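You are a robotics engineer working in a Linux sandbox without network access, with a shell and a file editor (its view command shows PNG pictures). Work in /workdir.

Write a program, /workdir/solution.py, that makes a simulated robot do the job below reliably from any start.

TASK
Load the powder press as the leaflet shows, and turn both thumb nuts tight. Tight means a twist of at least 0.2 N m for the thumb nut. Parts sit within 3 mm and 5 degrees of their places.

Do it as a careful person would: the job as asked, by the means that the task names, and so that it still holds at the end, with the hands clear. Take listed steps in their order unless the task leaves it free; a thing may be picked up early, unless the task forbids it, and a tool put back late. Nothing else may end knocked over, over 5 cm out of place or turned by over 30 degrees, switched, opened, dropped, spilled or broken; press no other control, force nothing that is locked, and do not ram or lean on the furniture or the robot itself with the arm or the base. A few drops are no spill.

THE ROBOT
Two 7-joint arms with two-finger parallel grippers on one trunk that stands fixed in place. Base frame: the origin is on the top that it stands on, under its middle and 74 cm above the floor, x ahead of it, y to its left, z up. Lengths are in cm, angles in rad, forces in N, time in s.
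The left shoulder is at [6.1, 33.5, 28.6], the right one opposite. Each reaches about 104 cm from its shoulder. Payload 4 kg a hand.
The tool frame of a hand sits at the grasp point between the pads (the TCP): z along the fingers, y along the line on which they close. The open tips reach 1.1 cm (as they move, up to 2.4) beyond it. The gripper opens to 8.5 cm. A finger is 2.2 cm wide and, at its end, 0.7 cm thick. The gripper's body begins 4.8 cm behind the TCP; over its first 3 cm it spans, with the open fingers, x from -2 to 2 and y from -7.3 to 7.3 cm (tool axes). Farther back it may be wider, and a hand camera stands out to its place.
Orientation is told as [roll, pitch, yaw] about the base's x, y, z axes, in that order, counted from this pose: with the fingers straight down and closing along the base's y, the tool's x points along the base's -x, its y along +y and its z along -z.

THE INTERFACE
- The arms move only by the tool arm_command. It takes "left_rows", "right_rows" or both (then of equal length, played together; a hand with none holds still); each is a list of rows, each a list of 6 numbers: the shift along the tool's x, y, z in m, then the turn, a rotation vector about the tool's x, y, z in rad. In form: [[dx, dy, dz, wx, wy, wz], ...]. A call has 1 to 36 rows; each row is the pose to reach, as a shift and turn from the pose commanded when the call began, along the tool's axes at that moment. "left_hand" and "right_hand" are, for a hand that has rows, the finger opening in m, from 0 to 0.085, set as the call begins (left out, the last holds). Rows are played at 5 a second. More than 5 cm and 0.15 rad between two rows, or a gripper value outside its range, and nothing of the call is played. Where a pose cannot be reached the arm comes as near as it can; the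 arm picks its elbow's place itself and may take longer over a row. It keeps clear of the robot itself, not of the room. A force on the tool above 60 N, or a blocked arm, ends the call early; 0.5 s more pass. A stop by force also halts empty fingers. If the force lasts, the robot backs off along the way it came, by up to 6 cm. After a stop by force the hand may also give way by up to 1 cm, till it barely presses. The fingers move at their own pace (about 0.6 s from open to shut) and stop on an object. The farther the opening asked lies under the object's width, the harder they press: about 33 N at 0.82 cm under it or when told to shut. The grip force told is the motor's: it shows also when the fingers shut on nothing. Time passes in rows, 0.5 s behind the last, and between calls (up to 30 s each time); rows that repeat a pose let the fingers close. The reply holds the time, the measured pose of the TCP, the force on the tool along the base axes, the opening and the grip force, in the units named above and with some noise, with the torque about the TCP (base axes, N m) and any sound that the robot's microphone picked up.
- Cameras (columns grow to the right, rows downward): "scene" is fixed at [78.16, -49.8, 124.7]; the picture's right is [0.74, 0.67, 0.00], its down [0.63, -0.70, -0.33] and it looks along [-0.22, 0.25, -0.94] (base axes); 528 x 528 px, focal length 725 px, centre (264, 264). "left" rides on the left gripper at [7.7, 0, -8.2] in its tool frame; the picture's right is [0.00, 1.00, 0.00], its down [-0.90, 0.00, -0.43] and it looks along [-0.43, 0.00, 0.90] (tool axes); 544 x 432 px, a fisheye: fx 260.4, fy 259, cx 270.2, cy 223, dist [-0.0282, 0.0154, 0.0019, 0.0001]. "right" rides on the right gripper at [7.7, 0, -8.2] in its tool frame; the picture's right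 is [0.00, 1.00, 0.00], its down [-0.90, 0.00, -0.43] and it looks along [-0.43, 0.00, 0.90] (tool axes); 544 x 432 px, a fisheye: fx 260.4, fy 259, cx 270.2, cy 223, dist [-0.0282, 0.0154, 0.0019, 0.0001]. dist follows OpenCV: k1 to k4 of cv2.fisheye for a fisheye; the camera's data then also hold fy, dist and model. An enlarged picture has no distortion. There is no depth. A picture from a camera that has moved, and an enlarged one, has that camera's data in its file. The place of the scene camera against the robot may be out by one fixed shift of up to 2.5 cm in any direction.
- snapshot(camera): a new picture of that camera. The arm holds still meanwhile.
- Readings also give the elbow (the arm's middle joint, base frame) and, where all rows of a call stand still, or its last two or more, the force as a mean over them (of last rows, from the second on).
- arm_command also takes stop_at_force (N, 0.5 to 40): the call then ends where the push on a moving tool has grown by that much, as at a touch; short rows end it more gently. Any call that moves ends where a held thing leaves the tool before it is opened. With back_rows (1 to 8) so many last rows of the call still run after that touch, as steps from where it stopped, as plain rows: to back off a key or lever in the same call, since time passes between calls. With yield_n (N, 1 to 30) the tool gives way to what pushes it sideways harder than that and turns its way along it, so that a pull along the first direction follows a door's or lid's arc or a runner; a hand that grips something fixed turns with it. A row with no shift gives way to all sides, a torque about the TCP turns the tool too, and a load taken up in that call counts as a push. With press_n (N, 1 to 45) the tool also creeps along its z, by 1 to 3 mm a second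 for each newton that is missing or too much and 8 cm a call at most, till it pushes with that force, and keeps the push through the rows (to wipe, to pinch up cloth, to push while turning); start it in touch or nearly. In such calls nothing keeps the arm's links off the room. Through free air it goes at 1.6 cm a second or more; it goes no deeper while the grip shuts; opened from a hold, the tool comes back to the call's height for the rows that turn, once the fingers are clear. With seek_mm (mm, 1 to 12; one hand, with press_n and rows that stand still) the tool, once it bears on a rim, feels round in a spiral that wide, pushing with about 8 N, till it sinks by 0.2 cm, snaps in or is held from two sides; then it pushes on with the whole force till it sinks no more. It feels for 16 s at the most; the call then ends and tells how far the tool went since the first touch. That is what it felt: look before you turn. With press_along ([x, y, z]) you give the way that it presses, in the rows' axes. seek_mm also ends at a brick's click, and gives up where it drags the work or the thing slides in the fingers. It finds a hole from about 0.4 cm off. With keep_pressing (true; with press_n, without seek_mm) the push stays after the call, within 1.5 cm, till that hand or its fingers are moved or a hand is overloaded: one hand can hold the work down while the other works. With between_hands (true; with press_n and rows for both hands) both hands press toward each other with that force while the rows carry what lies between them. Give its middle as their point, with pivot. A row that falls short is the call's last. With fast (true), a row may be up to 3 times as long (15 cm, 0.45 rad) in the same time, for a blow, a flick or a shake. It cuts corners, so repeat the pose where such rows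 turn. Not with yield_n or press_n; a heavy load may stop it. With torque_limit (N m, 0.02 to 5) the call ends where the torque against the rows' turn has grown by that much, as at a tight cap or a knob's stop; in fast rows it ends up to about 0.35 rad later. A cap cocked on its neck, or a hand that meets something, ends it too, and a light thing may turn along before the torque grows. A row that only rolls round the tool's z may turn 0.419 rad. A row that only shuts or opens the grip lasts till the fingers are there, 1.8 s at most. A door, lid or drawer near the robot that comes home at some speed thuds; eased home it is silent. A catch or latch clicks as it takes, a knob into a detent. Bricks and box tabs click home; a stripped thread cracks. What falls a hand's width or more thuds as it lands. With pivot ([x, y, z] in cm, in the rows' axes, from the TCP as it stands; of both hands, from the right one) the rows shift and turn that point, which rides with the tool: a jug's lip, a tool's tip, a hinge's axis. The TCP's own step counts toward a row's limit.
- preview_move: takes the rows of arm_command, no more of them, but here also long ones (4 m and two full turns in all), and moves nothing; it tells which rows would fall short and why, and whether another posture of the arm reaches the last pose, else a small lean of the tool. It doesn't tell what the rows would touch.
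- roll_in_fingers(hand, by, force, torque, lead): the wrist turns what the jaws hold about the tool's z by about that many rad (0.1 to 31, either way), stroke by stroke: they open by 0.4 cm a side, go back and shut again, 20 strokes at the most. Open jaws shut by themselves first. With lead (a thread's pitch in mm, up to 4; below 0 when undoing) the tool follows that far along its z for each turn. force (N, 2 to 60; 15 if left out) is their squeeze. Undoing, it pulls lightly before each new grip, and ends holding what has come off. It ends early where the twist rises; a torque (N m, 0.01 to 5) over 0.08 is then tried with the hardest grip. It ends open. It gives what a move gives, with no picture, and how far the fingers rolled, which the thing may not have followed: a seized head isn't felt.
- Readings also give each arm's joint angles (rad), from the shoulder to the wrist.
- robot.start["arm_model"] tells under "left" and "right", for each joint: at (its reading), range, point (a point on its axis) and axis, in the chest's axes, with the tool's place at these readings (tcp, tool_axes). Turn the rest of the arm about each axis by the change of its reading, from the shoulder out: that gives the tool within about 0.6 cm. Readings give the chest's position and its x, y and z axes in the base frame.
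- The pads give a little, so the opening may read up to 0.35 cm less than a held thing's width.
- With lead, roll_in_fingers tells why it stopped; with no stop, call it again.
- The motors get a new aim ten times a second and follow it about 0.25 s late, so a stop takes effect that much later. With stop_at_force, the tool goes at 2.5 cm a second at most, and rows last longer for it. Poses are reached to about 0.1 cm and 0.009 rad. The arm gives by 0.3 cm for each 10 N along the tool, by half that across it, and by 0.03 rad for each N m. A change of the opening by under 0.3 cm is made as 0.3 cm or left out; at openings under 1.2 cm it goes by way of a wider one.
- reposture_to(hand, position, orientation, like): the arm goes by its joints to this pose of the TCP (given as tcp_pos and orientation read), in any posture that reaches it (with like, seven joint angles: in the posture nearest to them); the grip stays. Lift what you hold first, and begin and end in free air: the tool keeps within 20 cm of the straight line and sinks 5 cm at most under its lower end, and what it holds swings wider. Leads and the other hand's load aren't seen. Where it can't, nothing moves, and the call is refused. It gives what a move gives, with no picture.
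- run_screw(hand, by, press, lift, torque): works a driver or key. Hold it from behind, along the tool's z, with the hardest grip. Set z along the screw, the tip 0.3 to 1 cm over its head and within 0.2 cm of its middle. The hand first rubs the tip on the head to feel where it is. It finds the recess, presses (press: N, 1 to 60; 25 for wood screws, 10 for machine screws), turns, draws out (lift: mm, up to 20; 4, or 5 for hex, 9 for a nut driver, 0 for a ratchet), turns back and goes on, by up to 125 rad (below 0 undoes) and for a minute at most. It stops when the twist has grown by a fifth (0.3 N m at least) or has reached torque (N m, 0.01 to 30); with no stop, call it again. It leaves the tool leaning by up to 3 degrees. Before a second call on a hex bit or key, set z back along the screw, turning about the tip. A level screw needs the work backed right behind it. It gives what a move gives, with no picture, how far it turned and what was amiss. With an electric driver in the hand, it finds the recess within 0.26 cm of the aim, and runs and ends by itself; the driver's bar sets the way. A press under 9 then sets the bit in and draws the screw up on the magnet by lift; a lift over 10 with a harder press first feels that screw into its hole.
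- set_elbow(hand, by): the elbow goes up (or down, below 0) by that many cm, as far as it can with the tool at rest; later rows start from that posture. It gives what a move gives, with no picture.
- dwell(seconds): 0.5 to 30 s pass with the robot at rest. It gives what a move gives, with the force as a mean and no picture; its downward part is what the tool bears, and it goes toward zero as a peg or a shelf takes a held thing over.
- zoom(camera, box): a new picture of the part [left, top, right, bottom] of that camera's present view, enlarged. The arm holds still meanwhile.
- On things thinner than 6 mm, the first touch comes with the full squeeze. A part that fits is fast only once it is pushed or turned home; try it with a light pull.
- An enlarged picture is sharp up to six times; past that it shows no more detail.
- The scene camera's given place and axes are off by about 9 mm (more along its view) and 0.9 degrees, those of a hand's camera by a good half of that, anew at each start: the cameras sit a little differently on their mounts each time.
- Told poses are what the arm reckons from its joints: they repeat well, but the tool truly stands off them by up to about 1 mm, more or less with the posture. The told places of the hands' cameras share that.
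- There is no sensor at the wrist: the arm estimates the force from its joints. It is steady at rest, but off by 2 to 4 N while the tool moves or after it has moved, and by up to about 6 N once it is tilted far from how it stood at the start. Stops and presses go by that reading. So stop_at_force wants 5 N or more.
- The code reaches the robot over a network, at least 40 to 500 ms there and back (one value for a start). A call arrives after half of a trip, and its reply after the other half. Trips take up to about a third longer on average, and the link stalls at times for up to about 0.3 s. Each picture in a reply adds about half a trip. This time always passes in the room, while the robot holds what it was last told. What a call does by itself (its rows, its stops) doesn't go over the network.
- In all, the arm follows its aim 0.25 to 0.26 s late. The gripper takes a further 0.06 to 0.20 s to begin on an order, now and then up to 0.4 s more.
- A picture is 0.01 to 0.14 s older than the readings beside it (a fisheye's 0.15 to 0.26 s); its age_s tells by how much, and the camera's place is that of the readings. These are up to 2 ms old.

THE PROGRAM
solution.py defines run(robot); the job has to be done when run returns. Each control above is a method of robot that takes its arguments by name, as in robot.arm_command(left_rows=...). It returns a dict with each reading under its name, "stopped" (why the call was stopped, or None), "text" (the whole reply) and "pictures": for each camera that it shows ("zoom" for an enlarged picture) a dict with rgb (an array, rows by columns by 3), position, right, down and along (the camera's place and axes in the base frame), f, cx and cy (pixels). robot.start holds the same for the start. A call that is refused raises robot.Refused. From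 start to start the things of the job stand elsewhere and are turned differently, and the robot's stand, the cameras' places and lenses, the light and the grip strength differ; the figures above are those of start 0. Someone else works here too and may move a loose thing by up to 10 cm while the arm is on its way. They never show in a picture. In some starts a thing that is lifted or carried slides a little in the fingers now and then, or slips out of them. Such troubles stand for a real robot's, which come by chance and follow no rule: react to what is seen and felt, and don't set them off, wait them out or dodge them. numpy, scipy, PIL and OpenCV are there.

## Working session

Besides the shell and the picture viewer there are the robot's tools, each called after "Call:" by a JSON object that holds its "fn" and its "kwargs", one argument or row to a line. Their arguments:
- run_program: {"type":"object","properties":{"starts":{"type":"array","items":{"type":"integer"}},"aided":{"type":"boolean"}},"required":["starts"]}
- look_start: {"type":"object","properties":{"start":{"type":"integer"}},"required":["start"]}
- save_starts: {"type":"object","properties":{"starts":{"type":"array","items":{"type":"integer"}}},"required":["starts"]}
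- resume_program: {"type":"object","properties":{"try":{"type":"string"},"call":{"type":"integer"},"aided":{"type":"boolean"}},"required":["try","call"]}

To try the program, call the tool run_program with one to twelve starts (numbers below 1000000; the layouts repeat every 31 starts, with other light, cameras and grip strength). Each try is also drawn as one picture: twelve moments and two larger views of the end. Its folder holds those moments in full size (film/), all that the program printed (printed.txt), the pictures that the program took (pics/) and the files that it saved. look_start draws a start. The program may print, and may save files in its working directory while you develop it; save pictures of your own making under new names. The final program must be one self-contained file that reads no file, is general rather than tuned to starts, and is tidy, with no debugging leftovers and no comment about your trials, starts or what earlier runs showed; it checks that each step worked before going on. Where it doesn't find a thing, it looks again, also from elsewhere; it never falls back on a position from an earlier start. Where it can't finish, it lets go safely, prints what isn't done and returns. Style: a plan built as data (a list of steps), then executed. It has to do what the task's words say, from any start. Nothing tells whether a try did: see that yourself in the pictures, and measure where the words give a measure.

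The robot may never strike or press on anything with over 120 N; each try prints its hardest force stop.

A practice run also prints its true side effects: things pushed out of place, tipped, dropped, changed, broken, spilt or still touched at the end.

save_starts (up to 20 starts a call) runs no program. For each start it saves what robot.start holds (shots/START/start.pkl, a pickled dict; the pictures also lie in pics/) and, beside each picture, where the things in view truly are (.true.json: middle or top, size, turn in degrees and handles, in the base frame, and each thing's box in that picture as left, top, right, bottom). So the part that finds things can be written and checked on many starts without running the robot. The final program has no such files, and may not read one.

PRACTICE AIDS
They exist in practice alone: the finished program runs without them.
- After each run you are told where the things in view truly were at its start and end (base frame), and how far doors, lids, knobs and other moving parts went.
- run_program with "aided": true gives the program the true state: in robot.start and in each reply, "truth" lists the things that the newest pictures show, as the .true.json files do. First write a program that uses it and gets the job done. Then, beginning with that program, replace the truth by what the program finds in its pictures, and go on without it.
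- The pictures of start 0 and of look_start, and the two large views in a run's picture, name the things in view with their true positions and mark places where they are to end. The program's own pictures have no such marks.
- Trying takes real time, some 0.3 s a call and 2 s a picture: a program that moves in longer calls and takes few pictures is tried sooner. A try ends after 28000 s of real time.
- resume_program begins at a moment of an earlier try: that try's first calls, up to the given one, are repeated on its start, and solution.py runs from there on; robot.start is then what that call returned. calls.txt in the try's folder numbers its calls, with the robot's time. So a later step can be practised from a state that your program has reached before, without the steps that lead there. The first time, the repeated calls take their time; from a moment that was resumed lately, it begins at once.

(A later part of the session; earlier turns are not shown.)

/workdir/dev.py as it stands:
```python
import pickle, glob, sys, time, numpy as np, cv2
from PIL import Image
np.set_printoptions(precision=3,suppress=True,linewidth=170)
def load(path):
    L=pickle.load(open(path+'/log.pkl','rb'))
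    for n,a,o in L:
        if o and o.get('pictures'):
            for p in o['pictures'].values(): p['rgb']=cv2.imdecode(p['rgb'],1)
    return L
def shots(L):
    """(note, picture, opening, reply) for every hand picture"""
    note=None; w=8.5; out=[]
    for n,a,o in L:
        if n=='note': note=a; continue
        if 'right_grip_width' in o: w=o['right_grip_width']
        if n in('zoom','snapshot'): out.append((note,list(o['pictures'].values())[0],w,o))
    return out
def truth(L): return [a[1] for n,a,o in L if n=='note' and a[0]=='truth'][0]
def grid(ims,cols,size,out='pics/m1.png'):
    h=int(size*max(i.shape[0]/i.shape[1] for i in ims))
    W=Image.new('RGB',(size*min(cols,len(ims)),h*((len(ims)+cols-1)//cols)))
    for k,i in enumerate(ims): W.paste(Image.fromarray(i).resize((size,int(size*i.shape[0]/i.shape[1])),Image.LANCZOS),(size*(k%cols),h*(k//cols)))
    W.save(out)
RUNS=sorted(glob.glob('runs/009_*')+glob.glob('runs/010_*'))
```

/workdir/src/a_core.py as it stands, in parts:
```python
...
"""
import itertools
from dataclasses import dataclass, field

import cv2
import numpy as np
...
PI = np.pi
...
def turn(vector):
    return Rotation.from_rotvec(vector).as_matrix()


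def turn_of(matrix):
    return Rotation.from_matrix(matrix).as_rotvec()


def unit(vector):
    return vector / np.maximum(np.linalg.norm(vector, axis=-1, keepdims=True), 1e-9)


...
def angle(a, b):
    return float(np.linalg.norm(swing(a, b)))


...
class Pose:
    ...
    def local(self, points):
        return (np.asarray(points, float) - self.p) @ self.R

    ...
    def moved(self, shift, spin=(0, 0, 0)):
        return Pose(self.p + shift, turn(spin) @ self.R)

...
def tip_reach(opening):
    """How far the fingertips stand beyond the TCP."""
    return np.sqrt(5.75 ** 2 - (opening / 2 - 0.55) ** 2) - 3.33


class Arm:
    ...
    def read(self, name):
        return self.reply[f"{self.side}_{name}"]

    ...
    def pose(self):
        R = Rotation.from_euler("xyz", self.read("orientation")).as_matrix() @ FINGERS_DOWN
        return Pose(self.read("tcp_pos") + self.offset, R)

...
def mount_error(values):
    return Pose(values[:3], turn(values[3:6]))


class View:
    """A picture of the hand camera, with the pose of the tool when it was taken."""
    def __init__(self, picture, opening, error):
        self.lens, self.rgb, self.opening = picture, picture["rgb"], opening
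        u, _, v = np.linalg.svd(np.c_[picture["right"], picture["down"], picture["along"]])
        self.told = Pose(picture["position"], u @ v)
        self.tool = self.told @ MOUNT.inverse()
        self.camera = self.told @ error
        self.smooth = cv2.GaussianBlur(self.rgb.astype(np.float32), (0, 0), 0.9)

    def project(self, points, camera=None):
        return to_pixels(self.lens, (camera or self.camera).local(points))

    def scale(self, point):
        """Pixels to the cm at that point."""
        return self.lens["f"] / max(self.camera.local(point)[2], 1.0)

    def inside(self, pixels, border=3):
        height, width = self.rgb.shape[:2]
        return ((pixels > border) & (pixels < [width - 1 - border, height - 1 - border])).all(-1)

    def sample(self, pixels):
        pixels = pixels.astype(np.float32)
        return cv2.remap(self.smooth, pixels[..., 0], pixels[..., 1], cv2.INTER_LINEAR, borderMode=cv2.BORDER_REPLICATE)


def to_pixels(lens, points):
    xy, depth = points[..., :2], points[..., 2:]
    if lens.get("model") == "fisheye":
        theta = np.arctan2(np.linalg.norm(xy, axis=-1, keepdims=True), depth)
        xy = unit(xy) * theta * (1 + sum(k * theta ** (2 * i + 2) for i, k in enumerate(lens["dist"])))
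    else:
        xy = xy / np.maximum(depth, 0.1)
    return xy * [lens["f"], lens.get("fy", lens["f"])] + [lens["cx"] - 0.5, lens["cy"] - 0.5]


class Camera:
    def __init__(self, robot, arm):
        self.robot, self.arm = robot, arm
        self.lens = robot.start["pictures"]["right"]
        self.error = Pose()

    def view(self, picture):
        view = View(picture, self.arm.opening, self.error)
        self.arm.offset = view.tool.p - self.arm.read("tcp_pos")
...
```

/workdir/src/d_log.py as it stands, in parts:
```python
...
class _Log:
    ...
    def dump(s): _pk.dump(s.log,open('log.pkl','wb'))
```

```bash
cd /workdir; cat > src/b_shapes.py <<'E'


# ---------------------------------------------------------------- shapes

def corner_distance(excess):
    return np.linalg.norm(np.maximum(excess, 0), axis=-1) + np.minimum(excess.max(-1), 0)


def circle(radius, z, x=0.0, count=48):
    """Points on a level circle, each with its tangent."""
    a = np.arange(count) * 2 * PI / count
    return np.c_[x + radius * np.cos(a), radius * np.sin(a), z + 0 * a, -np.sin(a), np.cos(a), 0 * a]


def line(start, end, spacing=0.3):
    """Points on a line, each with its tangent."""
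    span = np.subtract(end, start)
    count = max(int(np.linalg.norm(span) / spacing), 2)
    return np.c_[start + span * (np.arange(count)[:, None] + 0.5) / count, np.tile(unit(span), (count, 1))]


def rectangle(x, y, z):
    corners = [(x, y, z), (-x, y, z), (-x, -y, z), (x, -y, z)]
    return np.vstack([line(corners[k - 1], corners[k]) for k in range(4)])


@dataclass
class Tube:
    """An upright cylinder, hollow where it has a bore."""
    radius: float
    bottom: float
    top: float
    bore: float = -9.0
    x: float = 0.0

    def distance(self, points):
        r, z = np.hypot(points[..., 0] - self.x, points[..., 1]), points[..., 2]
        return corner_distance(np.stack([np.maximum(r - self.radius, self.bore - r),
                                         np.maximum(self.bottom - z, z - self.top)], -1))

    def contour(self, eye):
        dx, dy = eye[0] - self.x, eye[1]
        spread = np.arccos(min(self.radius / np.hypot(dx, dy), 1.0))
        feet = [[self.x + self.radius * np.cos(a), self.radius * np.sin(a), 0]
                for a in np.arctan2(dy, dx) + np.array([spread, -spread])]
        return [line(foot + (self.bottom + 0.2) * Z, foot + (self.top - 0.2) * Z) for foot in feet]


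@dataclass
class Block:
    low: tuple
    high: tuple

    def distance(self, points):
        return corner_distance(np.maximum(self.low - points, points - self.high))

    def contour(self, eye):
        return []


@dataclass(eq=False)
class Shape:
    """A rigid thing. Its origin is the middle of its underside."""
    name: str
    solids: list
    edges: list = ()
    face: np.ndarray = None  # points on top that show its colour
    colour: tuple = ()  # log red/green, log blue/green and log brightness, all against the work board
    radius: float = 0.0
    height: float = 0.0
    width: float = 0.0  # between the fingers
    grip_level: float = 0.0  # of the fingertips above its underside

    def distance(self, points):
        return np.min([solid.distance(points) for solid in self.solids], axis=0)

    def outline(self, eye):
        return np.vstack([*self.edges, *[edge for solid in self.solids for edge in solid.contour(eye)]])


@dataclass(eq=False)
class Thing:
    shape: Shape
    pose: Pose

    def distance(self, points):
        return self.shape.distance(self.pose.local(points))

    @property
    def middle(self):
        return self.pose(self.shape.height / 2 * Z)

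    @property
    def span(self):
        """Points along its length."""
        ends = {BRIDGE: [-5 * X, 5 * X], BED: [-6 * X - 3 * Y, 6 * X + 3 * Y, 6 * X - 3 * Y, 3 * Y - 6 * X]}
        return self.pose(np.array(ends.get(self.shape, [0 * X])) + self.shape.height / 2 * Z)


STUD_X, STUD_TOP, SHOULDER_TOP, BED_TOP, BOARD_TOP = 4.6, 9.4, 7.0, 2.6, 0.8

PAN = Shape("pan", [Tube(1.85, 0, 1.0)], [circle(1.85, 1.0), circle(1.85, 0)],
            circle(1.2, 1.0), (0.45, 0.30, 0.25), 1.85, 1.0, 3.7, 0.45)
RING = Shape("ring", [Tube(2.5, 0, 2.0, 1.9)], [circle(2.48, 2.0), circle(2.01, 2.0), circle(2.5, 0), circle(1.9, 0)],
             circle(2.25, 2.0), (-0.12, 0.10, -0.4), 2.5, 2.0, 5.0, 0.6)
TILE = Shape("tile", [Tube(1.8, 0.1, 1.1)], [circle(1.8, 1.1), circle(1.7, 1.2), circle(1.8, 0.1)],
             circle(1.2, 1.2), (-0.95, 0.10, 0.15), 1.8, 1.2, 3.6, 0.7)
PLUNGER = Shape("plunger", [Tube(1.8, 0.1, 0.87), Tube(1.1, 0.8, 2.4)],
                [circle(1.8, 0.87), circle(1.8, 0.1), circle(1.08, 2.4), circle(1.1, 0.87, count=24)],
                circle(0.7, 2.4), (-0.18, 0.12, 0.5), 1.8, 2.4, 2.2, 1.3)
BRIDGE = Shape("bridge", [Block((-6.2, -1.3, 0), (6.2, 1.3, 1.2))],
               [rectangle(6.165, 1.275, 1.2), rectangle(6.2, 1.3, 0.02), circle(0.475, 1.2, STUD_X, 24), circle(0.475, 1.2, -STUD_X, 24)],
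               rectangle(3.5, 0.6, 1.2), (0.56, 0.06, -0.07), 1.3, 1.2, 2.6, 0.25)
NUT = Shape("nut", [Tube(1.5, 0, 1.5)], [circle(1.46, 1.5), circle(0.433, 1.5, count=24), circle(1.5, 0)],
            circle(1.0, 1.5), (0.03, -0.52, -0.1), 1.5, 1.5, 3.0, 0.45)
PARTS = (PAN, RING, TILE, PLUNGER, BRIDGE, NUT)

# The bed's origin lies on the table, under its middle.
BED = Shape("bed", [Block((-6.8, -4.2, BOARD_TOP), (6.8, 4.2, BED_TOP))]
            + [Tube(r, z0, z1, x=x) for x in (-STUD_X, STUD_X) for r, z0, z1 in ((0.7, BED_TOP, SHOULDER_TOP), (0.4, SHOULDER_TOP, STUD_TOP))],
            [rectangle(6.8, 4.2, BED_TOP), circle(1.9, BED_TOP)]
            + [circle(r, z, x, n) for x in (-STUD_X, STUD_X) for r, z, n in ((0.7, SHOULDER_TOP, 24), (0.32, STUD_TOP, 16))],
            rectangle(6.0, 3.2, BED_TOP), (-0.26, 0.22, -0.19), 4.2, 2 * BED_TOP)
# What is fixed round the bed: the board, the corner brackets and the two rests.
FITTINGS = Shape("fittings", [Block((-28, -18, -1), (28, 10, BOARD_TOP)), Block((-7.4, -4.8, 0), (7.4, 4.8, 1.8)),
                              Block((-3.55, -13.1, 0), (-2.85, -9.9, 1.8)), Block((2.85, -13.1, 0), (3.55, -9.9, 1.8))])


def fingers(tool, opening):
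    """The fingers as far as they hide things from the hand's camera."""
    near, tip = opening / 2 - 0.12, tip_reach(opening) + 0.1
    solids = []
    for y0, y1, z0, z1, x in ((near, near + 1.0, tip - 4, tip, 1.2), (near + 0.4, near + 3.5, -6, tip - 2.0, 1.5)):
        solids += [Block((-x, y0, z0), (x, y1, z1)), Block((-x, -y1, z0), (x, -y0, z1))]
    return Thing(Shape("fingers", solids), tool)
E
cat > src/c_fit.py <<'E'


# ---------------------------------------------------------------- fitting shapes to pictures

SIGHT_STEPS = np.r_[0.06:1:0.08, 1:12:0.25]
FREE = np.array([3, 3, 3, 1, 1, 1.0])
MOUNT_SPREAD = np.array([0.6, 0.6, 0.6, 0.015, 0.015, 0.015])


def in_sight(view, points, blockers):
    rays = points[:, None] + unit(view.camera.p - points)[:, None] * SIGHT_STEPS[:, None]
    seen = view.inside(view.project(points))
    for thing in blockers:
        seen[seen] = thing.distance(rays[seen]).min(-1) > -0.025
    return seen


@dataclass
class Edges:
    """Points on a thing's visible outline, and the pixels where they are taken to be."""
    view: View
    points: np.ndarray
    pixels: np.ndarray
    normals: np.ndarray
    strength: np.ndarray

    @classmethod
    def expected(cls, view, thing, blockers=()):
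        outline = thing.shape.outline(thing.pose.local(view.camera.p))
        outline = outline[in_sight(view, thing.pose(outline[:, :3]), [thing, fingers(view.tool, view.opening), *blockers])]
        pixels = view.project(thing.pose(outline[:, :3]))
        along = unit(view.project(thing.pose(outline[:, :3] + 0.01 * outline[:, 3:])) - pixels)
        return cls(view, outline[:, :3], pixels, along[:, ::-1] * [1, -1], np.ones(len(pixels)))

    def snapped(self, reach):
        """Moves each pixel along its normal to the likeliest edge within about that reach."""
        if not len(self.pixels):
            return self
        steps = np.arange(-reach - 1, reach + 1.01, 0.5)
        across = self.pixels[:, None] + self.normals[:, None] * steps[:, None]
        along = self.normals[:, None, ::-1] * [1, -1]
        profile = np.mean([self.view.sample(across + k * along) for k in (-2, -1, 0, 1, 2)], axis=0)
        slope = np.linalg.norm(profile[:, 2:] - profile[:, :-2], axis=2)
        before, here, after, steps = slope[:, :-2], slope[:, 1:-1], slope[:, 2:], steps[2:-2]
        merit = (here >= before) * (here > after) * np.sqrt(here) * np.exp(-0.5 * (steps / (0.8 * reach)) ** 2)
        best = (np.arange(len(merit)), merit.argmax(1))
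        shift = steps[best[1]] + 0.25 * (before - after)[best] / np.minimum((before - 2 * here + after)[best], -1e-6) * (merit[best] > 0)
        strength = np.clip((here[best] * (merit[best] > 0) - 0.012) / 0.02, 0, 1)
        return Edges(self.view, self.points, self.pixels + self.normals * shift[:, None], self.normals, strength)

    def shifted(self, reach):
        """Shifts the whole outline to where the picture's edges match it best."""
        if not len(self.pixels):
            return self
        cell, maps = self.view.edge_maps
        n = int(reach / cell) + 1
        maps = np.pad(maps, ((0, 0), (n, n), (n, n)))
        bins = np.round(np.arctan2(self.normals[:, 1], self.normals[:, 0]) / PI * len(maps)).astype(int) % len(maps)
        cells = ((self.pixels + 0.5) / cell).astype(int)
        votes = sum(maps[k, v:v + 2 * n + 1, u:u + 2 * n + 1] for k, (u, v) in zip(bins, cells))
        shift = (np.array(np.unravel_index(votes.argmax(), votes.shape))[::-1] - n) * cell
        return Edges(self.view, self.points, self.pixels + shift, self.normals, self.strength)

    def misfit(self, pose, error=None):
        camera = self.view.told @ error if error else None
        return ((self.view.project(pose(self.points), camera) - self.pixels) * self.normals).sum(1)


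def solve(misfit, start, spread, weights, tolerance):
    """Robust least squares for the values, held toward zero by their spread."""
    residual = misfit(start)
    jacobian = np.array([misfit(start + 1e-4 * e) - residual for e in np.eye(len(start))]).T / 1e-4
    step, prior = np.zeros(len(start)), np.diag(9 / spread ** 2)
    for k in range(8):
        w = weights / (1 + ((residual + jacobian @ step) / tolerance) ** 2 * (k > 0))
        step = -np.linalg.solve((jacobian.T * w) @ jacobian + prior, (jacobian.T * w) @ residual + prior @ start)
    return start + step


def adjust(thing, edges, tolerance, spread=FREE, anchor=None):
    """The thing, moved so that its outline lies on the edges."""
    anchor = anchor or thing.pose
    start = np.r_[thing.pose.p - anchor.p, turn_of(thing.pose.R @ anchor.R.T)]
    values = solve(lambda v: np.concatenate([e.misfit(anchor.moved(v[:3], v[3:])) for e in edges]),
                   start, spread, np.concatenate([e.strength for e in edges]), tolerance)
    return Thing(thing.shape, anchor.moved(values[:3], values[3:]))


def refine(thing, views, reaches, blockers=(), spread=FREE, anchor=None):
    for reach in reaches:
        edges = [Edges.expected(view, thing, blockers).snapped(reach) for view in views]
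        thing = adjust(thing, edges, max(0.5, reach / 4), spread, anchor)
    return thing


def agreement(thing, views, blockers=()):
    """The share of the thing's visible outline that the pictures bear out."""
    edges = [Edges.expected(view, thing, blockers).snapped(3) for view in views]
    merit = np.concatenate([e.strength * np.exp(-0.5 * (e.misfit(thing.pose) / 1.2) ** 2) for e in edges])
    return float(merit.sum() / max(len(merit), 40 * len(views)))


def locate(guesses, views, reach, blockers=(), spread=FREE):
    """The best fit that any of the guesses leads to, and its agreement. The reach is in cm."""
    fits = []
    for thing in guesses:
        edges = [Edges.expected(view, thing, blockers).shifted(reach * view.scale(thing.middle)) for view in views]
        thing = adjust(thing, edges, 5.0, spread * [1, 1, 1, 0.02, 0.02, 0.02])
        thing = refine(thing, views, (12, 9, 6), blockers, spread)
        fits.append((agreement(thing, views, blockers), thing))
    fits.sort(key=lambda fit: -fit[0])
    things = [refine(thing, views, (6, 4, 3, 2), blockers, spread) for _, thing in fits[:3]]
    return max(((thing, agreement(thing, views, blockers)) for thing in things), key=lambda fit: fit[1])


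def leanings(thing):
    """The thing as it may lie: level, or propped up on an edge."""
    if thing.shape is BRIDGE:
        spins = [thing.pose.R @ [roll, pitch, yaw] for roll in (0, -0.3, 0.3, -0.6, 0.6)
                 for pitch, yaw in ((0, 0), (0.12, 0), (-0.12, 0), (0, 0.06), (0, -0.06))]
    else:
        spins = [0 * Z, *circle(0.4, 0, count=8)[:, :3], *circle(0.8, 0, count=8)[:, :3]]
    return [Thing(thing.shape, Pose(thing.middle - turn(spin) @ (thing.middle - thing.pose.p), turn(spin) @ thing.pose.R))
            for spin in spins]


def calibrate(bed, views):
    """Finds how the camera sits on its mount, together with the bed's pose, from pictures of the bed."""
    level = np.array([3, 3, 3, 0.002, 0.002, 0.2])
    guesses = [Thing(BED, bed.pose.moved(0, spin * Z)) for spin in (0, -0.04, 0.04)]
    fits = [locate(guesses, [view], 2.5, spread=FREE * [1, 1, 1, 0.05, 0.05, 0.2])[0] for view in views]
    edges = [Edges.expected(view, fit).snapped(2) for view, fit in zip(views, fits)]
    values = np.zeros(12)
    for tolerance, reach in ((10, 0), (3, 0), (1, 4), (0.7, 3), (0.5, 2), (0.5, 2), (0.5, 0)):
        values = solve(lambda v: np.concatenate([e.misfit(bed.pose.moved(v[:3], v[3:6]), mount_error(v[6:])) for e in edges]),
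                       values, np.r_[level, MOUNT_SPREAD], np.concatenate([e.strength for e in edges]), tolerance)
        fit, error = Thing(BED, bed.pose.moved(values[:3], values[3:6])), mount_error(values[6:])
        for view in views:
            view.camera = view.told @ error
        if reach:
            edges = [Edges.expected(view, fit).snapped(reach) for view in views]
    return fit, error
E
python3 - <<'E'
s=open('/workdir/src/a_core.py').read()
s=s.replace('''        self.smooth = cv2.GaussianBlur(self.rgb.astype(np.float32), (0, 0), 0.9)
''','''        self.smooth = cv2.GaussianBlur(np.log(self.rgb + np.float32(15)), (0, 0), 0.8)
''')
s=s.replace('''        return cv2.remap(self.smooth, pixels[..., 0], pixels[..., 1], cv2.INTER_LINEAR, borderMode=cv2.BORDER_REPLICATE)
''','''        return cv2.remap(self.smooth, pixels[..., 0], pixels[..., 1], cv2.INTER_LINEAR, borderMode=cv2.BORDER_REPLICATE)

    @cached_property
    def edge_maps(self):
        """The size of a cell in pixels, and for each of twelve directions how clear an edge each cell holds."""
        maps = [cv2.resize(cv2.dilate(m, np.ones((3, 3))), None, fx=0.25, fy=0.25, interpolation=cv2.INTER_AREA)
                for m in edge_evidence(self.smooth, 12)]
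        return 4, np.array([cv2.GaussianBlur(m, (0, 0), 0.7) for m in maps])


def edge_evidence(image, count):
    """For each of so many directions of an edge's normal, a map of how clearly such an edge shows."""
    dx, dy = (cv2.Sobel(image, cv2.CV_32F, *order, scale=0.125) for order in ((1, 0), (0, 1)))
    xx, xy, yy = (dx * dx).sum(-1), (dx * dy).sum(-1), (dy * dy).sum(-1)
    for a in np.arange(count) * PI / count:
        c, s = np.cos(a), np.sin(a)
        across = np.sqrt(np.abs(c * c * xx + 2 * c * s * xy + s * s * yy))
        along = np.sqrt(np.abs(s * s * xx - 2 * c * s * xy + c * c * yy))
        clear = np.maximum(across - 2 * along - 0.006, 0)
        yield (clear / (clear + 0.03)).astype(np.float32)
''')
s=s.replace("import itertools\nfrom dataclasses import dataclass, field\n","import itertools\nfrom dataclasses import dataclass, field\nfrom functools import cached_property\n")
open('/workdir/src/a_core.py','w').write(s)
E
cat >> dev.py <<'E'
def source(*names):
    import types
    m=types.ModuleType('sol'); sys.modules['sol']=m
    for f in sorted(glob.glob('src/[abc]*.py'))+[f'src/{n}' for n in names]: exec(compile(open(f).read(),f,'exec'),m.__dict__)
    return {k:v for k,v in m.__dict__.items() if not k.startswith('__')}
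def draw(S,view,things,blockers=(),k=1.5):
    im=cv2.resize(view.rgb,None,fx=k,fy=k,interpolation=cv2.INTER_CUBIC)
    for t in things:
        for q in S['Edges'].expected(view,t,blockers).pixels: cv2.circle(im,tuple(np.round(((q+.5)*k-.5)*16).astype(int).tolist()),22,(0,255,0),-1,cv2.LINE_AA,4)
    return im
E
cat > t2.py <<'E'
from dev import *
S_=source(); globals().update(S_)
rng=np.random.default_rng(0); CAL={}
for r in RUNS:
    L=load(r); S=shots(L); T=truth(L); t0=time.time()
    b=np.array([t for t in T if 'bed' in t['name']][0]['centre'])*[1,1,0]
    views=[View(p,w,Pose()) for n,p,w,o in S if n[0]=='cal']
    bed,err=calibrate(Thing(BED,Pose(b+[*rng.uniform(-1,1,2),0],turn(rng.uniform(-.04,.04)*Z))),views)
    CAL[r]=(bed.pose.p,bed.pose.R,err.p,err.R)
    print(r[9:],bed.pose.p-b,turn_of(bed.pose.R),err.p,turn_of(err.R),np.array([agreement(bed,[v]) for v in views]).round(2),round(time.time()-t0,1))
pickle.dump(CAL,open('cal.pkl','wb'))
grid([draw(S_,v,[bed]) for v in views[:6]],3,560)
E
python3 t2.py
```

```text
start20 [ 0.028 -0.048 -0.328] [-0.001  0.    -0.   ] [-0.05   0.073  0.25 ] [0.012 0.    0.014] [0.89 0.91 0.81 0.89 0.87 0.86 0.84] 3.3
start22 [-0.044 -0.045 -0.091] [-0.001 -0.    -0.001] [ 0.611 -0.324 -0.234] [-0.005 -0.011  0.003] [0.89 0.93 0.89 0.91 0.89 0.88 0.88] 3.2
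start25 [ 0.062  0.013 -0.132] [-0.002  0.001 -0.006] [ 0.613 -0.257 -0.117] [0.002 0.003 0.012] [0.89 0.9  0.57 0.73 0.87 0.86 0.83] 3.2
start26 [ 0.05  -0.146 -0.117] [-0.001 -0.    -0.003] [-0.311  0.095 -0.415] [-0.003  0.006 -0.007] [0.87 0.86 0.82 0.82 0.81 0.81 0.82] 3.3
start4 [ 0.008 -0.138  0.04 ] [-0.001  0.     0.001] [-0.084  0.086 -0.173] [-0.002  0.008 -0.005] [0.91 0.91 0.85 0.79 0.88 0.88 0.66] 3.4
start9 [-0.036 -0.068 -0.904] [-0.001 -0.     0.003] [-0.175 -0.109 -0.059] [ 0.014 -0.005  0.001] [0.64 0.7  0.86 0.83 0.87 0.81 0.84] 3.3
start32 [-0.05  -0.029 -0.217] [-0. -0. -0.] [0.073 0.029 0.15 ] [ 0.002 -0.01  -0.   ] [0.87 0.9  0.87 0.9  0.87 0.86 0.82] 3.4
start33 [ 0.142 -0.001 -0.52 ] [ 0.    -0.001  0.002] [-0.268  0.535  0.349] [-0.007  0.005  0.001] [0.87 0.86 0.86 0.84 0.85 0.84 0.85] 3.3
start36 [ 0.079  0.115 -0.018] [ 0.001 -0.001  0.003] [ 0.024  0.021 -0.44 ] [-0.001  0.    -0.003] [0.9  0.92 0.82 0.79 0.64 0.86 0.77] 3.5
start41 [-0.071 -0.054 -0.117] [-0.002  0.     0.001] [-0.033  0.419  0.145] [-0.006  0.003  0.009] [0.88 0.84 0.88 0.53 0.89 0.38 0.83] 3.3
start42 [ 0.009  0.013 -1.458] [-0.001 -0.    -0.001] [ 0.295 -0.481 -0.278] [-0.009  0.005  0.001] [0.86 0.82 0.83 0.86 0.87 0.84 0.86] 3.2
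start44 [ 0.082 -0.138 -0.253] [-0.001 -0.    -0.003] [0.577 0.676 0.414] [ 0.011 -0.003  0.007] [0.83 0.84 0.73 0.84 0.76 0.8  0.73] 3.2
start46 [-0.007 -0.079  0.225] [-0.     0.    -0.001] [-0.269 -0.291 -0.051] [0.004 0.002 0.005] [0.88 0.89 0.82 0.88 0.86 0.82 0.83] 3.2
start47 [-0.078  0.044  0.349] [-0.001 -0.    -0.001] [ 0.136 -0.007  0.129] [ 0.007 -0.004  0.007] [0.88 0.72 0.84 0.8  0.84 0.86 0.85] 3.2
start50 [ 0.131 -0.104 -0.529] [-0.001 -0.001 -0.003] [ 0.228 -0.747 -0.235] [ 0.009 -0.007 -0.001] [0.84 0.74 0.85 0.89 0.47 0.86 0.81] 3.2
start52 [ 0.013 -0.114 -0.205] [-0.001  0.001 -0.002] [0.046 0.353 0.302] [-0.001 -0.01   0.009] [0.83 0.88 0.72 0.9  0.73 0.82 0.82] 3.2
start60 [ 0.     0.071 -0.451] [-0.001 -0.    -0.001] [-0.104 -0.591 -0.387] [0.001 0.005 0.007] [0.86 0.88 0.8  0.79 0.7  0.85 0.83] 3.3
start61 [ 0.025  0.092 -0.525] [-0.    -0.001 -0.003] [ 0.199 -0.236 -0.359] [0.002 0.005 0.004] [0.89 0.9  0.86 0.88 0.88 0.87 0.83] 3.3
```

View /workdir/pics/m1.png

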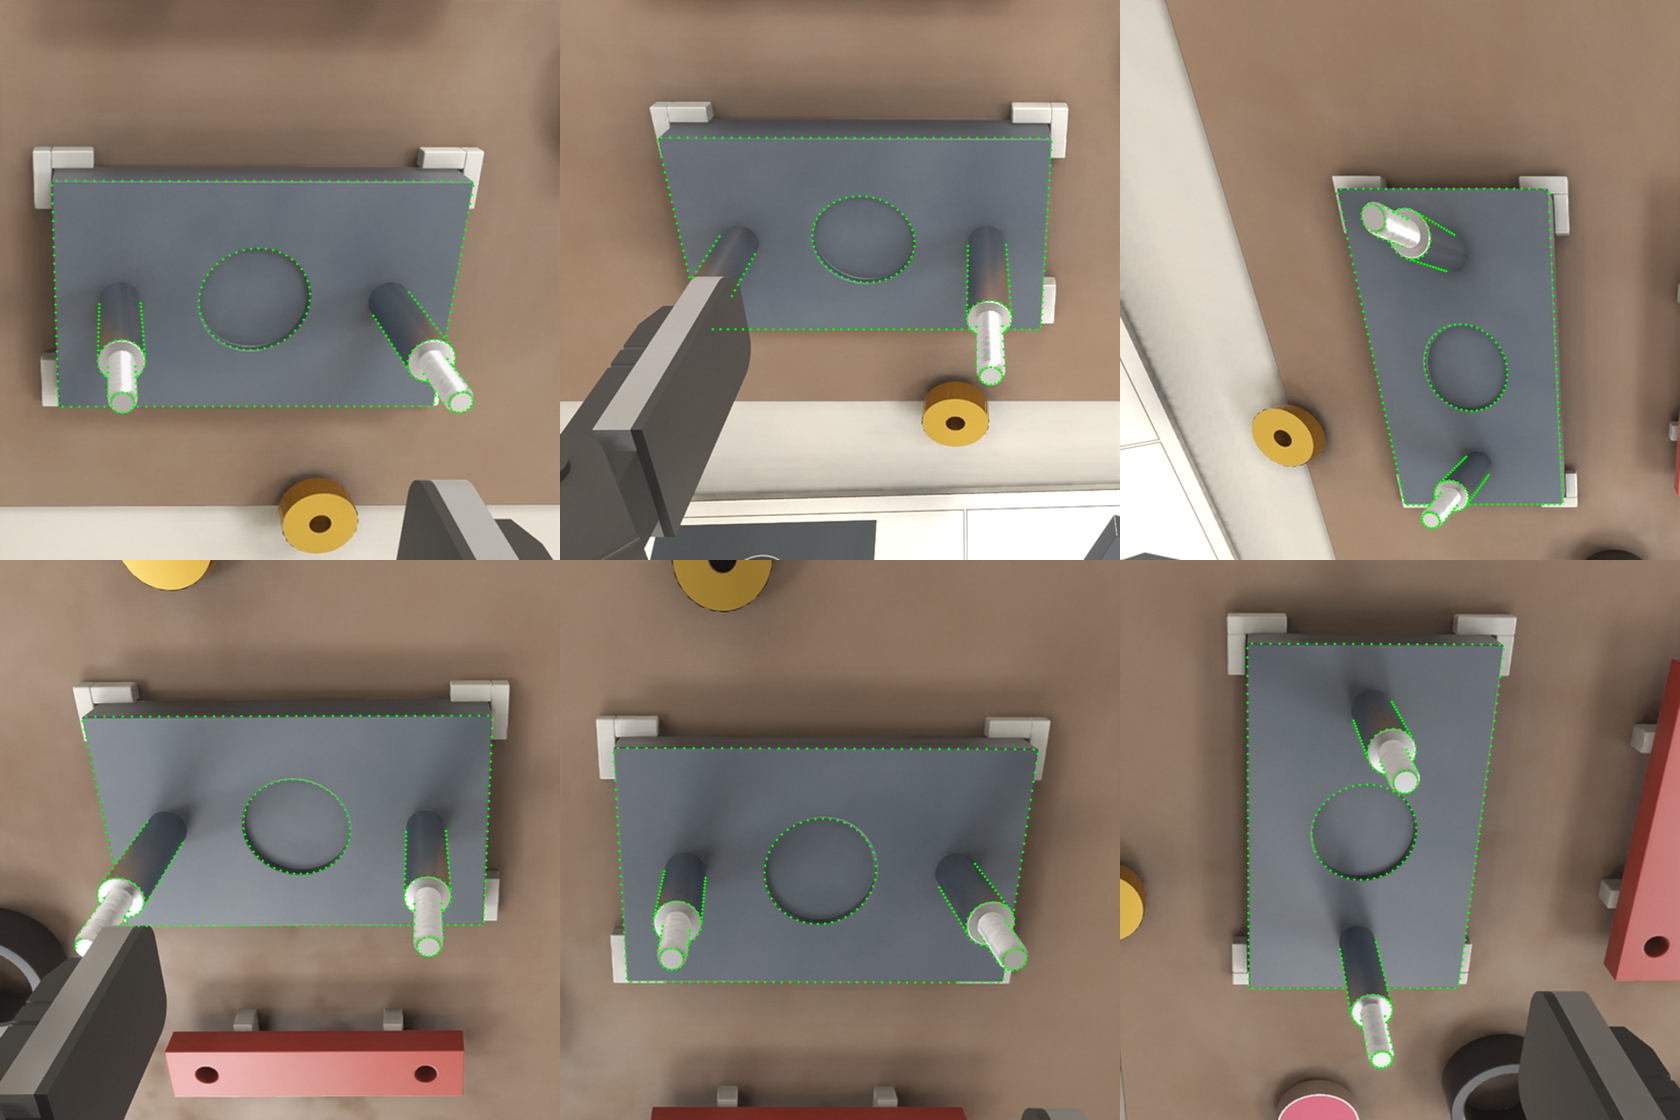

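```bash
cd /workdir; python3 - <<'E'
s=open('src/c_fit.py').read()
s=s.replace("SIGHT_STEPS = np.r_[0.06:1:0.08, 1:12:0.25]","SIGHT_STEPS = np.r_[0.003:0.05:0.006, 0.05:0.85:0.016]")
s=s.replace("rays = points[:, None] + unit(view.camera.p - points)[:, None] * SIGHT_STEPS[:, None]","rays = points[:, None] + (view.camera.p - points)[:, None] * SIGHT_STEPS[:, None]")
s=s.replace("level = np.array([3, 3, 3, 0.002, 0.002, 0.2])","level = np.array([3, 3, 0.002, 0.002, 0.002, 0.2])")
open('src/c_fit.py','w').write(s)
s=open('src/b_shapes.py').read()
s=s.replace('''def corner_distance(excess):
    return np.linalg.norm(np.maximum(excess, 0), axis=-1) + np.minimum(excess.max(-1), 0)
''','''def corner_distance(*excess):
    """The signed distance from a solid, given how far a point lies beyond each of its bounds."""
    return np.sqrt(sum(np.maximum(e, 0) ** 2 for e in excess)) + np.minimum(reduce(np.maximum, excess), 0)
''')
s=s.replace('''        return corner_distance(np.stack([np.maximum(r - self.radius, self.bore - r),
                                         np.maximum(self.bottom - z, z - self.top)], -1))
''','''        return corner_distance(np.maximum(r - self.radius, self.bore - r), np.maximum(self.bottom - z, z - self.top))
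''')
s=s.replace('''        return corner_distance(np.maximum(self.low - points, points - self.high))
''','''        return corner_distance(*(np.maximum(self.low[k] - points[..., k], points[..., k] - self.high[k]) for k in range(3)))
''')
s=s.replace("return np.min([solid.distance(points) for solid in self.solids], axis=0)","return reduce(np.minimum, (solid.distance(points) for solid in self.solids))")
open('src/b_shapes.py','w').write(s)
s=open('src/a_core.py').read()
s=s.replace("import cached_property","import cached_property, reduce")
open('src/a_core.py','w').write(s)
s=open('t2.py').read()
s=s.replace("pickle.dump(CAL","""    if r[9:] in('start41','start25','start50','start4','start42'):
        for v,(n,p,w,o) in zip(views,[q for q in S if q[0][0]=='cal']):
            f=refine(bed,[v],(5,4,3,2)); print('     ',f.middle-bed.middle,turn_of(f.pose.R@bed.pose.R.T),round(agreement(f,[v]),2),p.get('age_s'))
pickle.dump(CAL""")
open('t2.py','w').write(s)
E
python3 t2.py
```

```text
start20 [ 0.029 -0.048 -0.   ] [-0.001  0.    -0.   ] [-0.052  0.212 -0.046] [0.012 0.001 0.014] [0.88 0.92 0.81 0.89 0.86 0.86 0.84] 1.5
start22 [-0.044 -0.044 -0.   ] [-0.001 -0.    -0.001] [ 0.612 -0.285 -0.316] [-0.005 -0.011  0.003] [0.88 0.93 0.89 0.91 0.89 0.88 0.88] 1.4
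start25 [ 0.062  0.013 -0.   ] [-0.002  0.001 -0.006] [ 0.61  -0.202 -0.235] [0.002 0.003 0.012] [0.89 0.9  0.57 0.72 0.87 0.86 0.83] 1.4
      [ 0.004 -0.009  0.018] [-0.002 -0.002 -0.001] 0.89 0.197
      [-0.014 -0.007 -0.001] [-0.     0.003  0.001] 0.92 0.175
      [ 0.077 -0.045  0.028] [-0.002 -0.002 -0.002] 0.86 0.176
      [ 0.043 -0.014  0.033] [ 0.001 -0.002 -0.004] 0.92 0.177
      [-0.009  0.008  0.004] [-0.002  0.     0.001] 0.89 0.176
      [-0.009  0.003 -0.004] [-0.    -0.005 -0.   ] 0.88 0.177
      [0.005 0.001 0.046] [-0.003 -0.001 -0.001] 0.86 0.176
start26 [ 0.05  -0.147 -0.   ] [-0.001 -0.    -0.003] [-0.311  0.145 -0.521] [-0.003  0.006 -0.007] [0.87 0.88 0.82 0.83 0.81 0.81 0.82] 1.4
start4 [ 0.008 -0.138  0.   ] [-0.001  0.     0.001] [-0.085  0.07  -0.137] [-0.002  0.008 -0.005] [0.91 0.92 0.85 0.8  0.88 0.88 0.66] 1.4
      [ 0.007 -0.007  0.021] [-0.002 -0.001 -0.   ] 0.91 0.233
      [-0.006  0.01  -0.024] [-0.002  0.     0.   ] 0.94 0.257
      [ 0.005 -0.03   0.026] [-0.002 -0.001 -0.002] 0.89 0.243
      [ 0.005 -0.035  0.003] [ 0.001 -0.    -0.002] 0.91 0.259
      [-0.011  0.008  0.005] [-0.001  0.001  0.002] 0.91 0.257
      [-0.008 -0.006 -0.007] [ 0.001 -0.003 -0.   ] 0.89 0.23
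      [ 0.023  0.044 -0.012] [-0.001 -0.001  0.   ] 0.84 0.247
start9 [-0.033 -0.066 -0.   ] [-0.001 -0.     0.003] [-0.177  0.262 -0.874] [ 0.013 -0.005  0.001] [0.69 0.67 0.86 0.86 0.86 0.81 0.84] 1.4
start32 [-0.05  -0.029 -0.   ] [-0. -0. -0.] [ 0.072  0.123 -0.045] [ 0.002 -0.01  -0.   ] [0.87 0.9  0.87 0.91 0.87 0.86 0.82] 1.4
start33 [ 0.142 -0.001 -0.   ] [ 0.    -0.001  0.002] [-0.27   0.76  -0.119] [-0.007  0.005  0.001] [0.87 0.89 0.86 0.83 0.85 0.84 0.85] 1.4
start36 [ 0.08   0.115 -0.   ] [ 0.001 -0.001  0.003] [ 0.026  0.029 -0.458] [-0.001 -0.    -0.003] [0.9  0.94 0.82 0.79 0.63 0.86 0.78] 1.4
start41 [-0.071 -0.053 -0.   ] [-0.002 -0.     0.001] [-0.032  0.474  0.04 ] [-0.006  0.003  0.009] [0.88 0.87 0.88 0.53 0.89 0.39 0.82] 1.5
      [ 0.011 -0.018  0.038] [-0.001 -0.    -0.   ] 0.89 0.233
      [-0.028  0.01  -0.024] [ 0.     0.004 -0.   ] 0.94 0.238
      [ 0.004 -0.012  0.005] [-0.004 -0.002 -0.002] 0.89 0.229
      [ 0.026 -0.067  0.039] [ 0.    -0.004 -0.002] 0.92 0.223
      [-0.005  0.     0.008] [-0.001 -0.002  0.002] 0.9 0.229
      [0.101 0.075 0.023] [ 0.002 -0.009 -0.003] 0.89 0.243
      [ 0.067 -0.003  0.097] [-0.004 -0.004 -0.   ] 0.85 0.239
start42 [ 0.009  0.016 -0.   ] [-0.001 -0.    -0.   ] [ 0.291  0.14  -1.59 ] [-0.009  0.005  0.001] [0.86 0.89 0.82 0.9  0.86 0.83 0.86] 1.5
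      [ 0.012 -0.008  0.026] [-0.    -0.003 -0.002] 0.87 0.171
      [-0.011 -0.024  0.012] [0.001 0.002 0.001] 0.91 0.187
      [ 0.002 -0.012  0.016] [-0.002 -0.003 -0.002] 0.83 0.179
      [ 0.012 -0.006  0.01 ] [-0.001 -0.    -0.001] 0.92 0.188
      [-0.003  0.011  0.003] [-0.002  0.     0.001] 0.88 0.191
      [-0.038 -0.003 -0.022] [ 0.    -0.003 -0.   ] 0.88 0.19
      [0.002 0.002 0.017] [-0.002 -0.001 -0.   ] 0.87 0.175
start44 [ 0.083 -0.137 -0.   ] [-0.001 -0.    -0.003] [0.575 0.782 0.186] [ 0.011 -0.003  0.007] [0.84 0.86 0.74 0.84 0.75 0.8  0.72] 1.4
start46 [-0.007 -0.079  0.   ] [-0.     0.    -0.001] [-0.269 -0.388  0.153] [0.004 0.002 0.005] [0.88 0.91 0.82 0.88 0.86 0.82 0.83] 1.4
start47 [-0.079  0.044  0.   ] [-0.001 -0.    -0.001] [ 0.14  -0.156  0.445] [ 0.007 -0.004  0.007] [0.88 0.74 0.84 0.81 0.84 0.85 0.84] 1.5
start50 [ 0.135 -0.105 -0.   ] [-0.001 -0.001 -0.003] [ 0.235 -0.527 -0.709] [ 0.009 -0.007 -0.001] [0.84 0.71 0.85 0.9  0.47 0.86 0.82] 1.4
      [ 0.032 -0.018  0.041] [-0.002 -0.005 -0.   ] 0.89 0.225
      [-0.05  -0.024  0.004] [-0.001 -0.     0.001] 0.93 0.255
      [ 0.007 -0.018  0.034] [ 0.    -0.001 -0.002] 0.87 0.235
      [ 0.007 -0.01   0.   ] [-0.001  0.001 -0.003] 0.92 0.235
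      [-0.122 -0.004 -0.049] [-0.003  0.004  0.001] 0.9 0.241
      [-0.041 -0.012 -0.032] [ 0.001 -0.004 -0.   ] 0.9 0.251
      [0.008 0.018 0.024] [-0.001  0.     0.   ] 0.87 0.225
start52 [ 0.013 -0.113 -0.   ] [-0.001  0.    -0.002] [0.049 0.439 0.118] [-0.001 -0.01   0.008] [0.83 0.9  0.72 0.9  0.73 0.83 0.81] 1.4
start60 [ 0.001  0.07  -0.   ] [-0.    -0.    -0.001] [-0.104 -0.399 -0.794] [0.001 0.005 0.007] [0.86 0.89 0.8  0.79 0.69 0.86 0.83] 1.4
start61 [ 0.025  0.092 -0.   ] [-0.    -0.001 -0.003] [ 0.192 -0.012 -0.834] [0.002 0.005 0.004] [0.89 0.93 0.87 0.88 0.88 0.87 0.83] 1.4
```

```bash
cd /workdir; cat > t3.py <<'E'
from dev import *
S_=source(); globals().update(S_)
rng=np.random.default_rng(int(sys.argv[1]) if len(sys.argv)>1 else 0); CAL=pickle.load(open('cal.pkl','rb')); SH={s.name:s for s in PARTS}
import collections; st=collections.defaultdict(list); ims=[]; OUT={}
for r in RUNS:
    L=load(r); S=shots(L); T=truth(L)
    bp,bR,ep,eR=CAL[r]; err=Pose(ep,eR); bed=Thing(BED,Pose(bp,bR))
    off=bp-np.array([t for t in T if 'bed' in t['name']][0]['centre'])*[1,1,0]
    P=[q for q in S if q[0][0]=='part']
    for a,b in zip(P[::2],P[1::2]):
        sh=SH[a[0][1]]; t=a[0][2]; c=np.array(t['centre']); t0=time.time()
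        views=[View(q[1],q[2],err) for q in (a,b)]
        g=Thing(sh,Pose([*(c[:2]+rng.uniform(-.9,.9,2)),.8 if sh is not BRIDGE else 1.4],turn((np.radians(t['yaw'])+rng.uniform(-.06,.06))*Z)))
        f,q=locate(leanings(g),views,2.5,[bed])
        e=f.middle-c-off; tilt=np.degrees(angle(f.pose.axis,Z))
        OUT.setdefault(r,[]).append((sh.name,f.pose.p,f.pose.R))
        st[sh.name].append([*e,tilt-t['tilt'],q,time.time()-t0,*( [f.pose.p[2]-t['foot_top_z'][0]] if t['tilt']==0 else [np.nan])])
        if np.abs(e).max()>.2 or abs(tilt-t['tilt'])>3 or q<.6:
            print(r[9:],sh.name,c,e,round(tilt,1),t['tilt'],round(q,2)); ims+=[draw(S_,v,[f],[bed]) for v in views]
for k,a in st.items():
    a=np.array(a); print(f'{k:8}',np.nanmedian(a,0),np.nanstd(a,0),a[:,4].min())
pickle.dump(OUT,open('fits.pkl','wb'))
if ims: grid(ims[:16],4,400)
E
python3 t3.py
```

```text
start25 tile [ 24.3 -23.1   1.4] [0.002 0.021 0.072] 5.2 0 0.55
start25 pan [ 37.1 -24.4   1.3] [0.038 0.025 0.061] 4.1 0 0.67
start25 bridge [ 56.3 -26.6   2. ] [0.092 0.011 0.312] 31.2 31 0.82
start25 nut [ 75.1 -22.1   1.6] [-0.017  0.001  0.123] 4.9 0 0.6
start25 nut [ 82.6 -12.8   0.8] [-0.087 -0.199  0.111] 8.3 0 0.51
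start4 nut [ 75.7 -19.8   1.6] [-0.031 -0.001  0.048] 3.1 0 0.73
start9 tile [ 12.5 -15.8   0.6] [0.026 0.129 0.264] 6.8 0 0.65
start36 tile [ 24.3 -11.3   1.4] [-0.02   0.027  0.049] 4.3 0 0.63
start41 nut [ 71.8 -17.4   1.6] [-0.028 -0.016 -0.021] 4.9 0 0.64
start44 nut [ 76.4 -19.    1.6] [ 0.108 -0.042  0.097] 8.1 0 0.55
start46 nut [71.  -6.2  1.6] [-0.034 -0.024  0.002] 3.3 0 0.79
start50 nut [ 68.9 -17.3   1.6] [-0.029  0.008  0.216] 5.2 0 0.52
start52 ring [ 37.2 -26.5   1.8] [-0.003  0.043  0.048] 1.1 0 0.55
start52 nut [ 65.9 -27.3   1.6] [-0.041  0.014 -0.127] 1.0 0 0.53
start52 nut [ 69.3 -20.7   1.6] [-0.    -0.023  0.075] 3.4 0 0.67
start60 plunger [ 72.1 -10.7   2. ] [0.047 0.009 0.226] 0.5 0 0.63
start60 nut [ 77.8 -17.1   1.6] [-0.016  0.028  0.115] 4.2 0 0.63
start61 nut [47.2 -4.5  1.6] [-0.034  0.058  0.112] 5.9 0 0.53
start61 nut [ 69.  -20.6   1.6] [-0.026 -0.024 -0.063] 1.6 0 0.57
pan      [-0.003  0.012  0.066  1.001  0.835  0.399  0.066] [0.025 0.019 0.072 0.843 0.064 0.012 0.072] 0.67198005780164
tile     [-0.012  0.025  0.038  0.246  0.823  0.502  0.041] [0.039 0.033 0.068 2.01  0.122 0.014 0.066] 0.5510135367008661
ring     [-0.003  0.029  0.061  0.653  0.726  0.582  0.062] [0.017 0.017 0.043 0.24  0.06  0.017 0.043] 0.5516241822268831
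nut      [-0.016  0.008  0.012  1.306  0.756  0.459  0.062] [0.038 0.043 0.082 2.24  0.102 0.018 0.078] 0.5069164030173025
bridge   [-0.004 -0.002  0.101  0.436  0.904  0.844  0.104] [0.033 0.036 0.092 0.582 0.033 0.025 0.058] 0.8168262052249087
plunger  [0.006 0.002 0.036 0.348 0.787 0.58  0.052] [0.033 0.044 0.076 0.685 0.072 0.014 0.066] 0.6157298997036771
```

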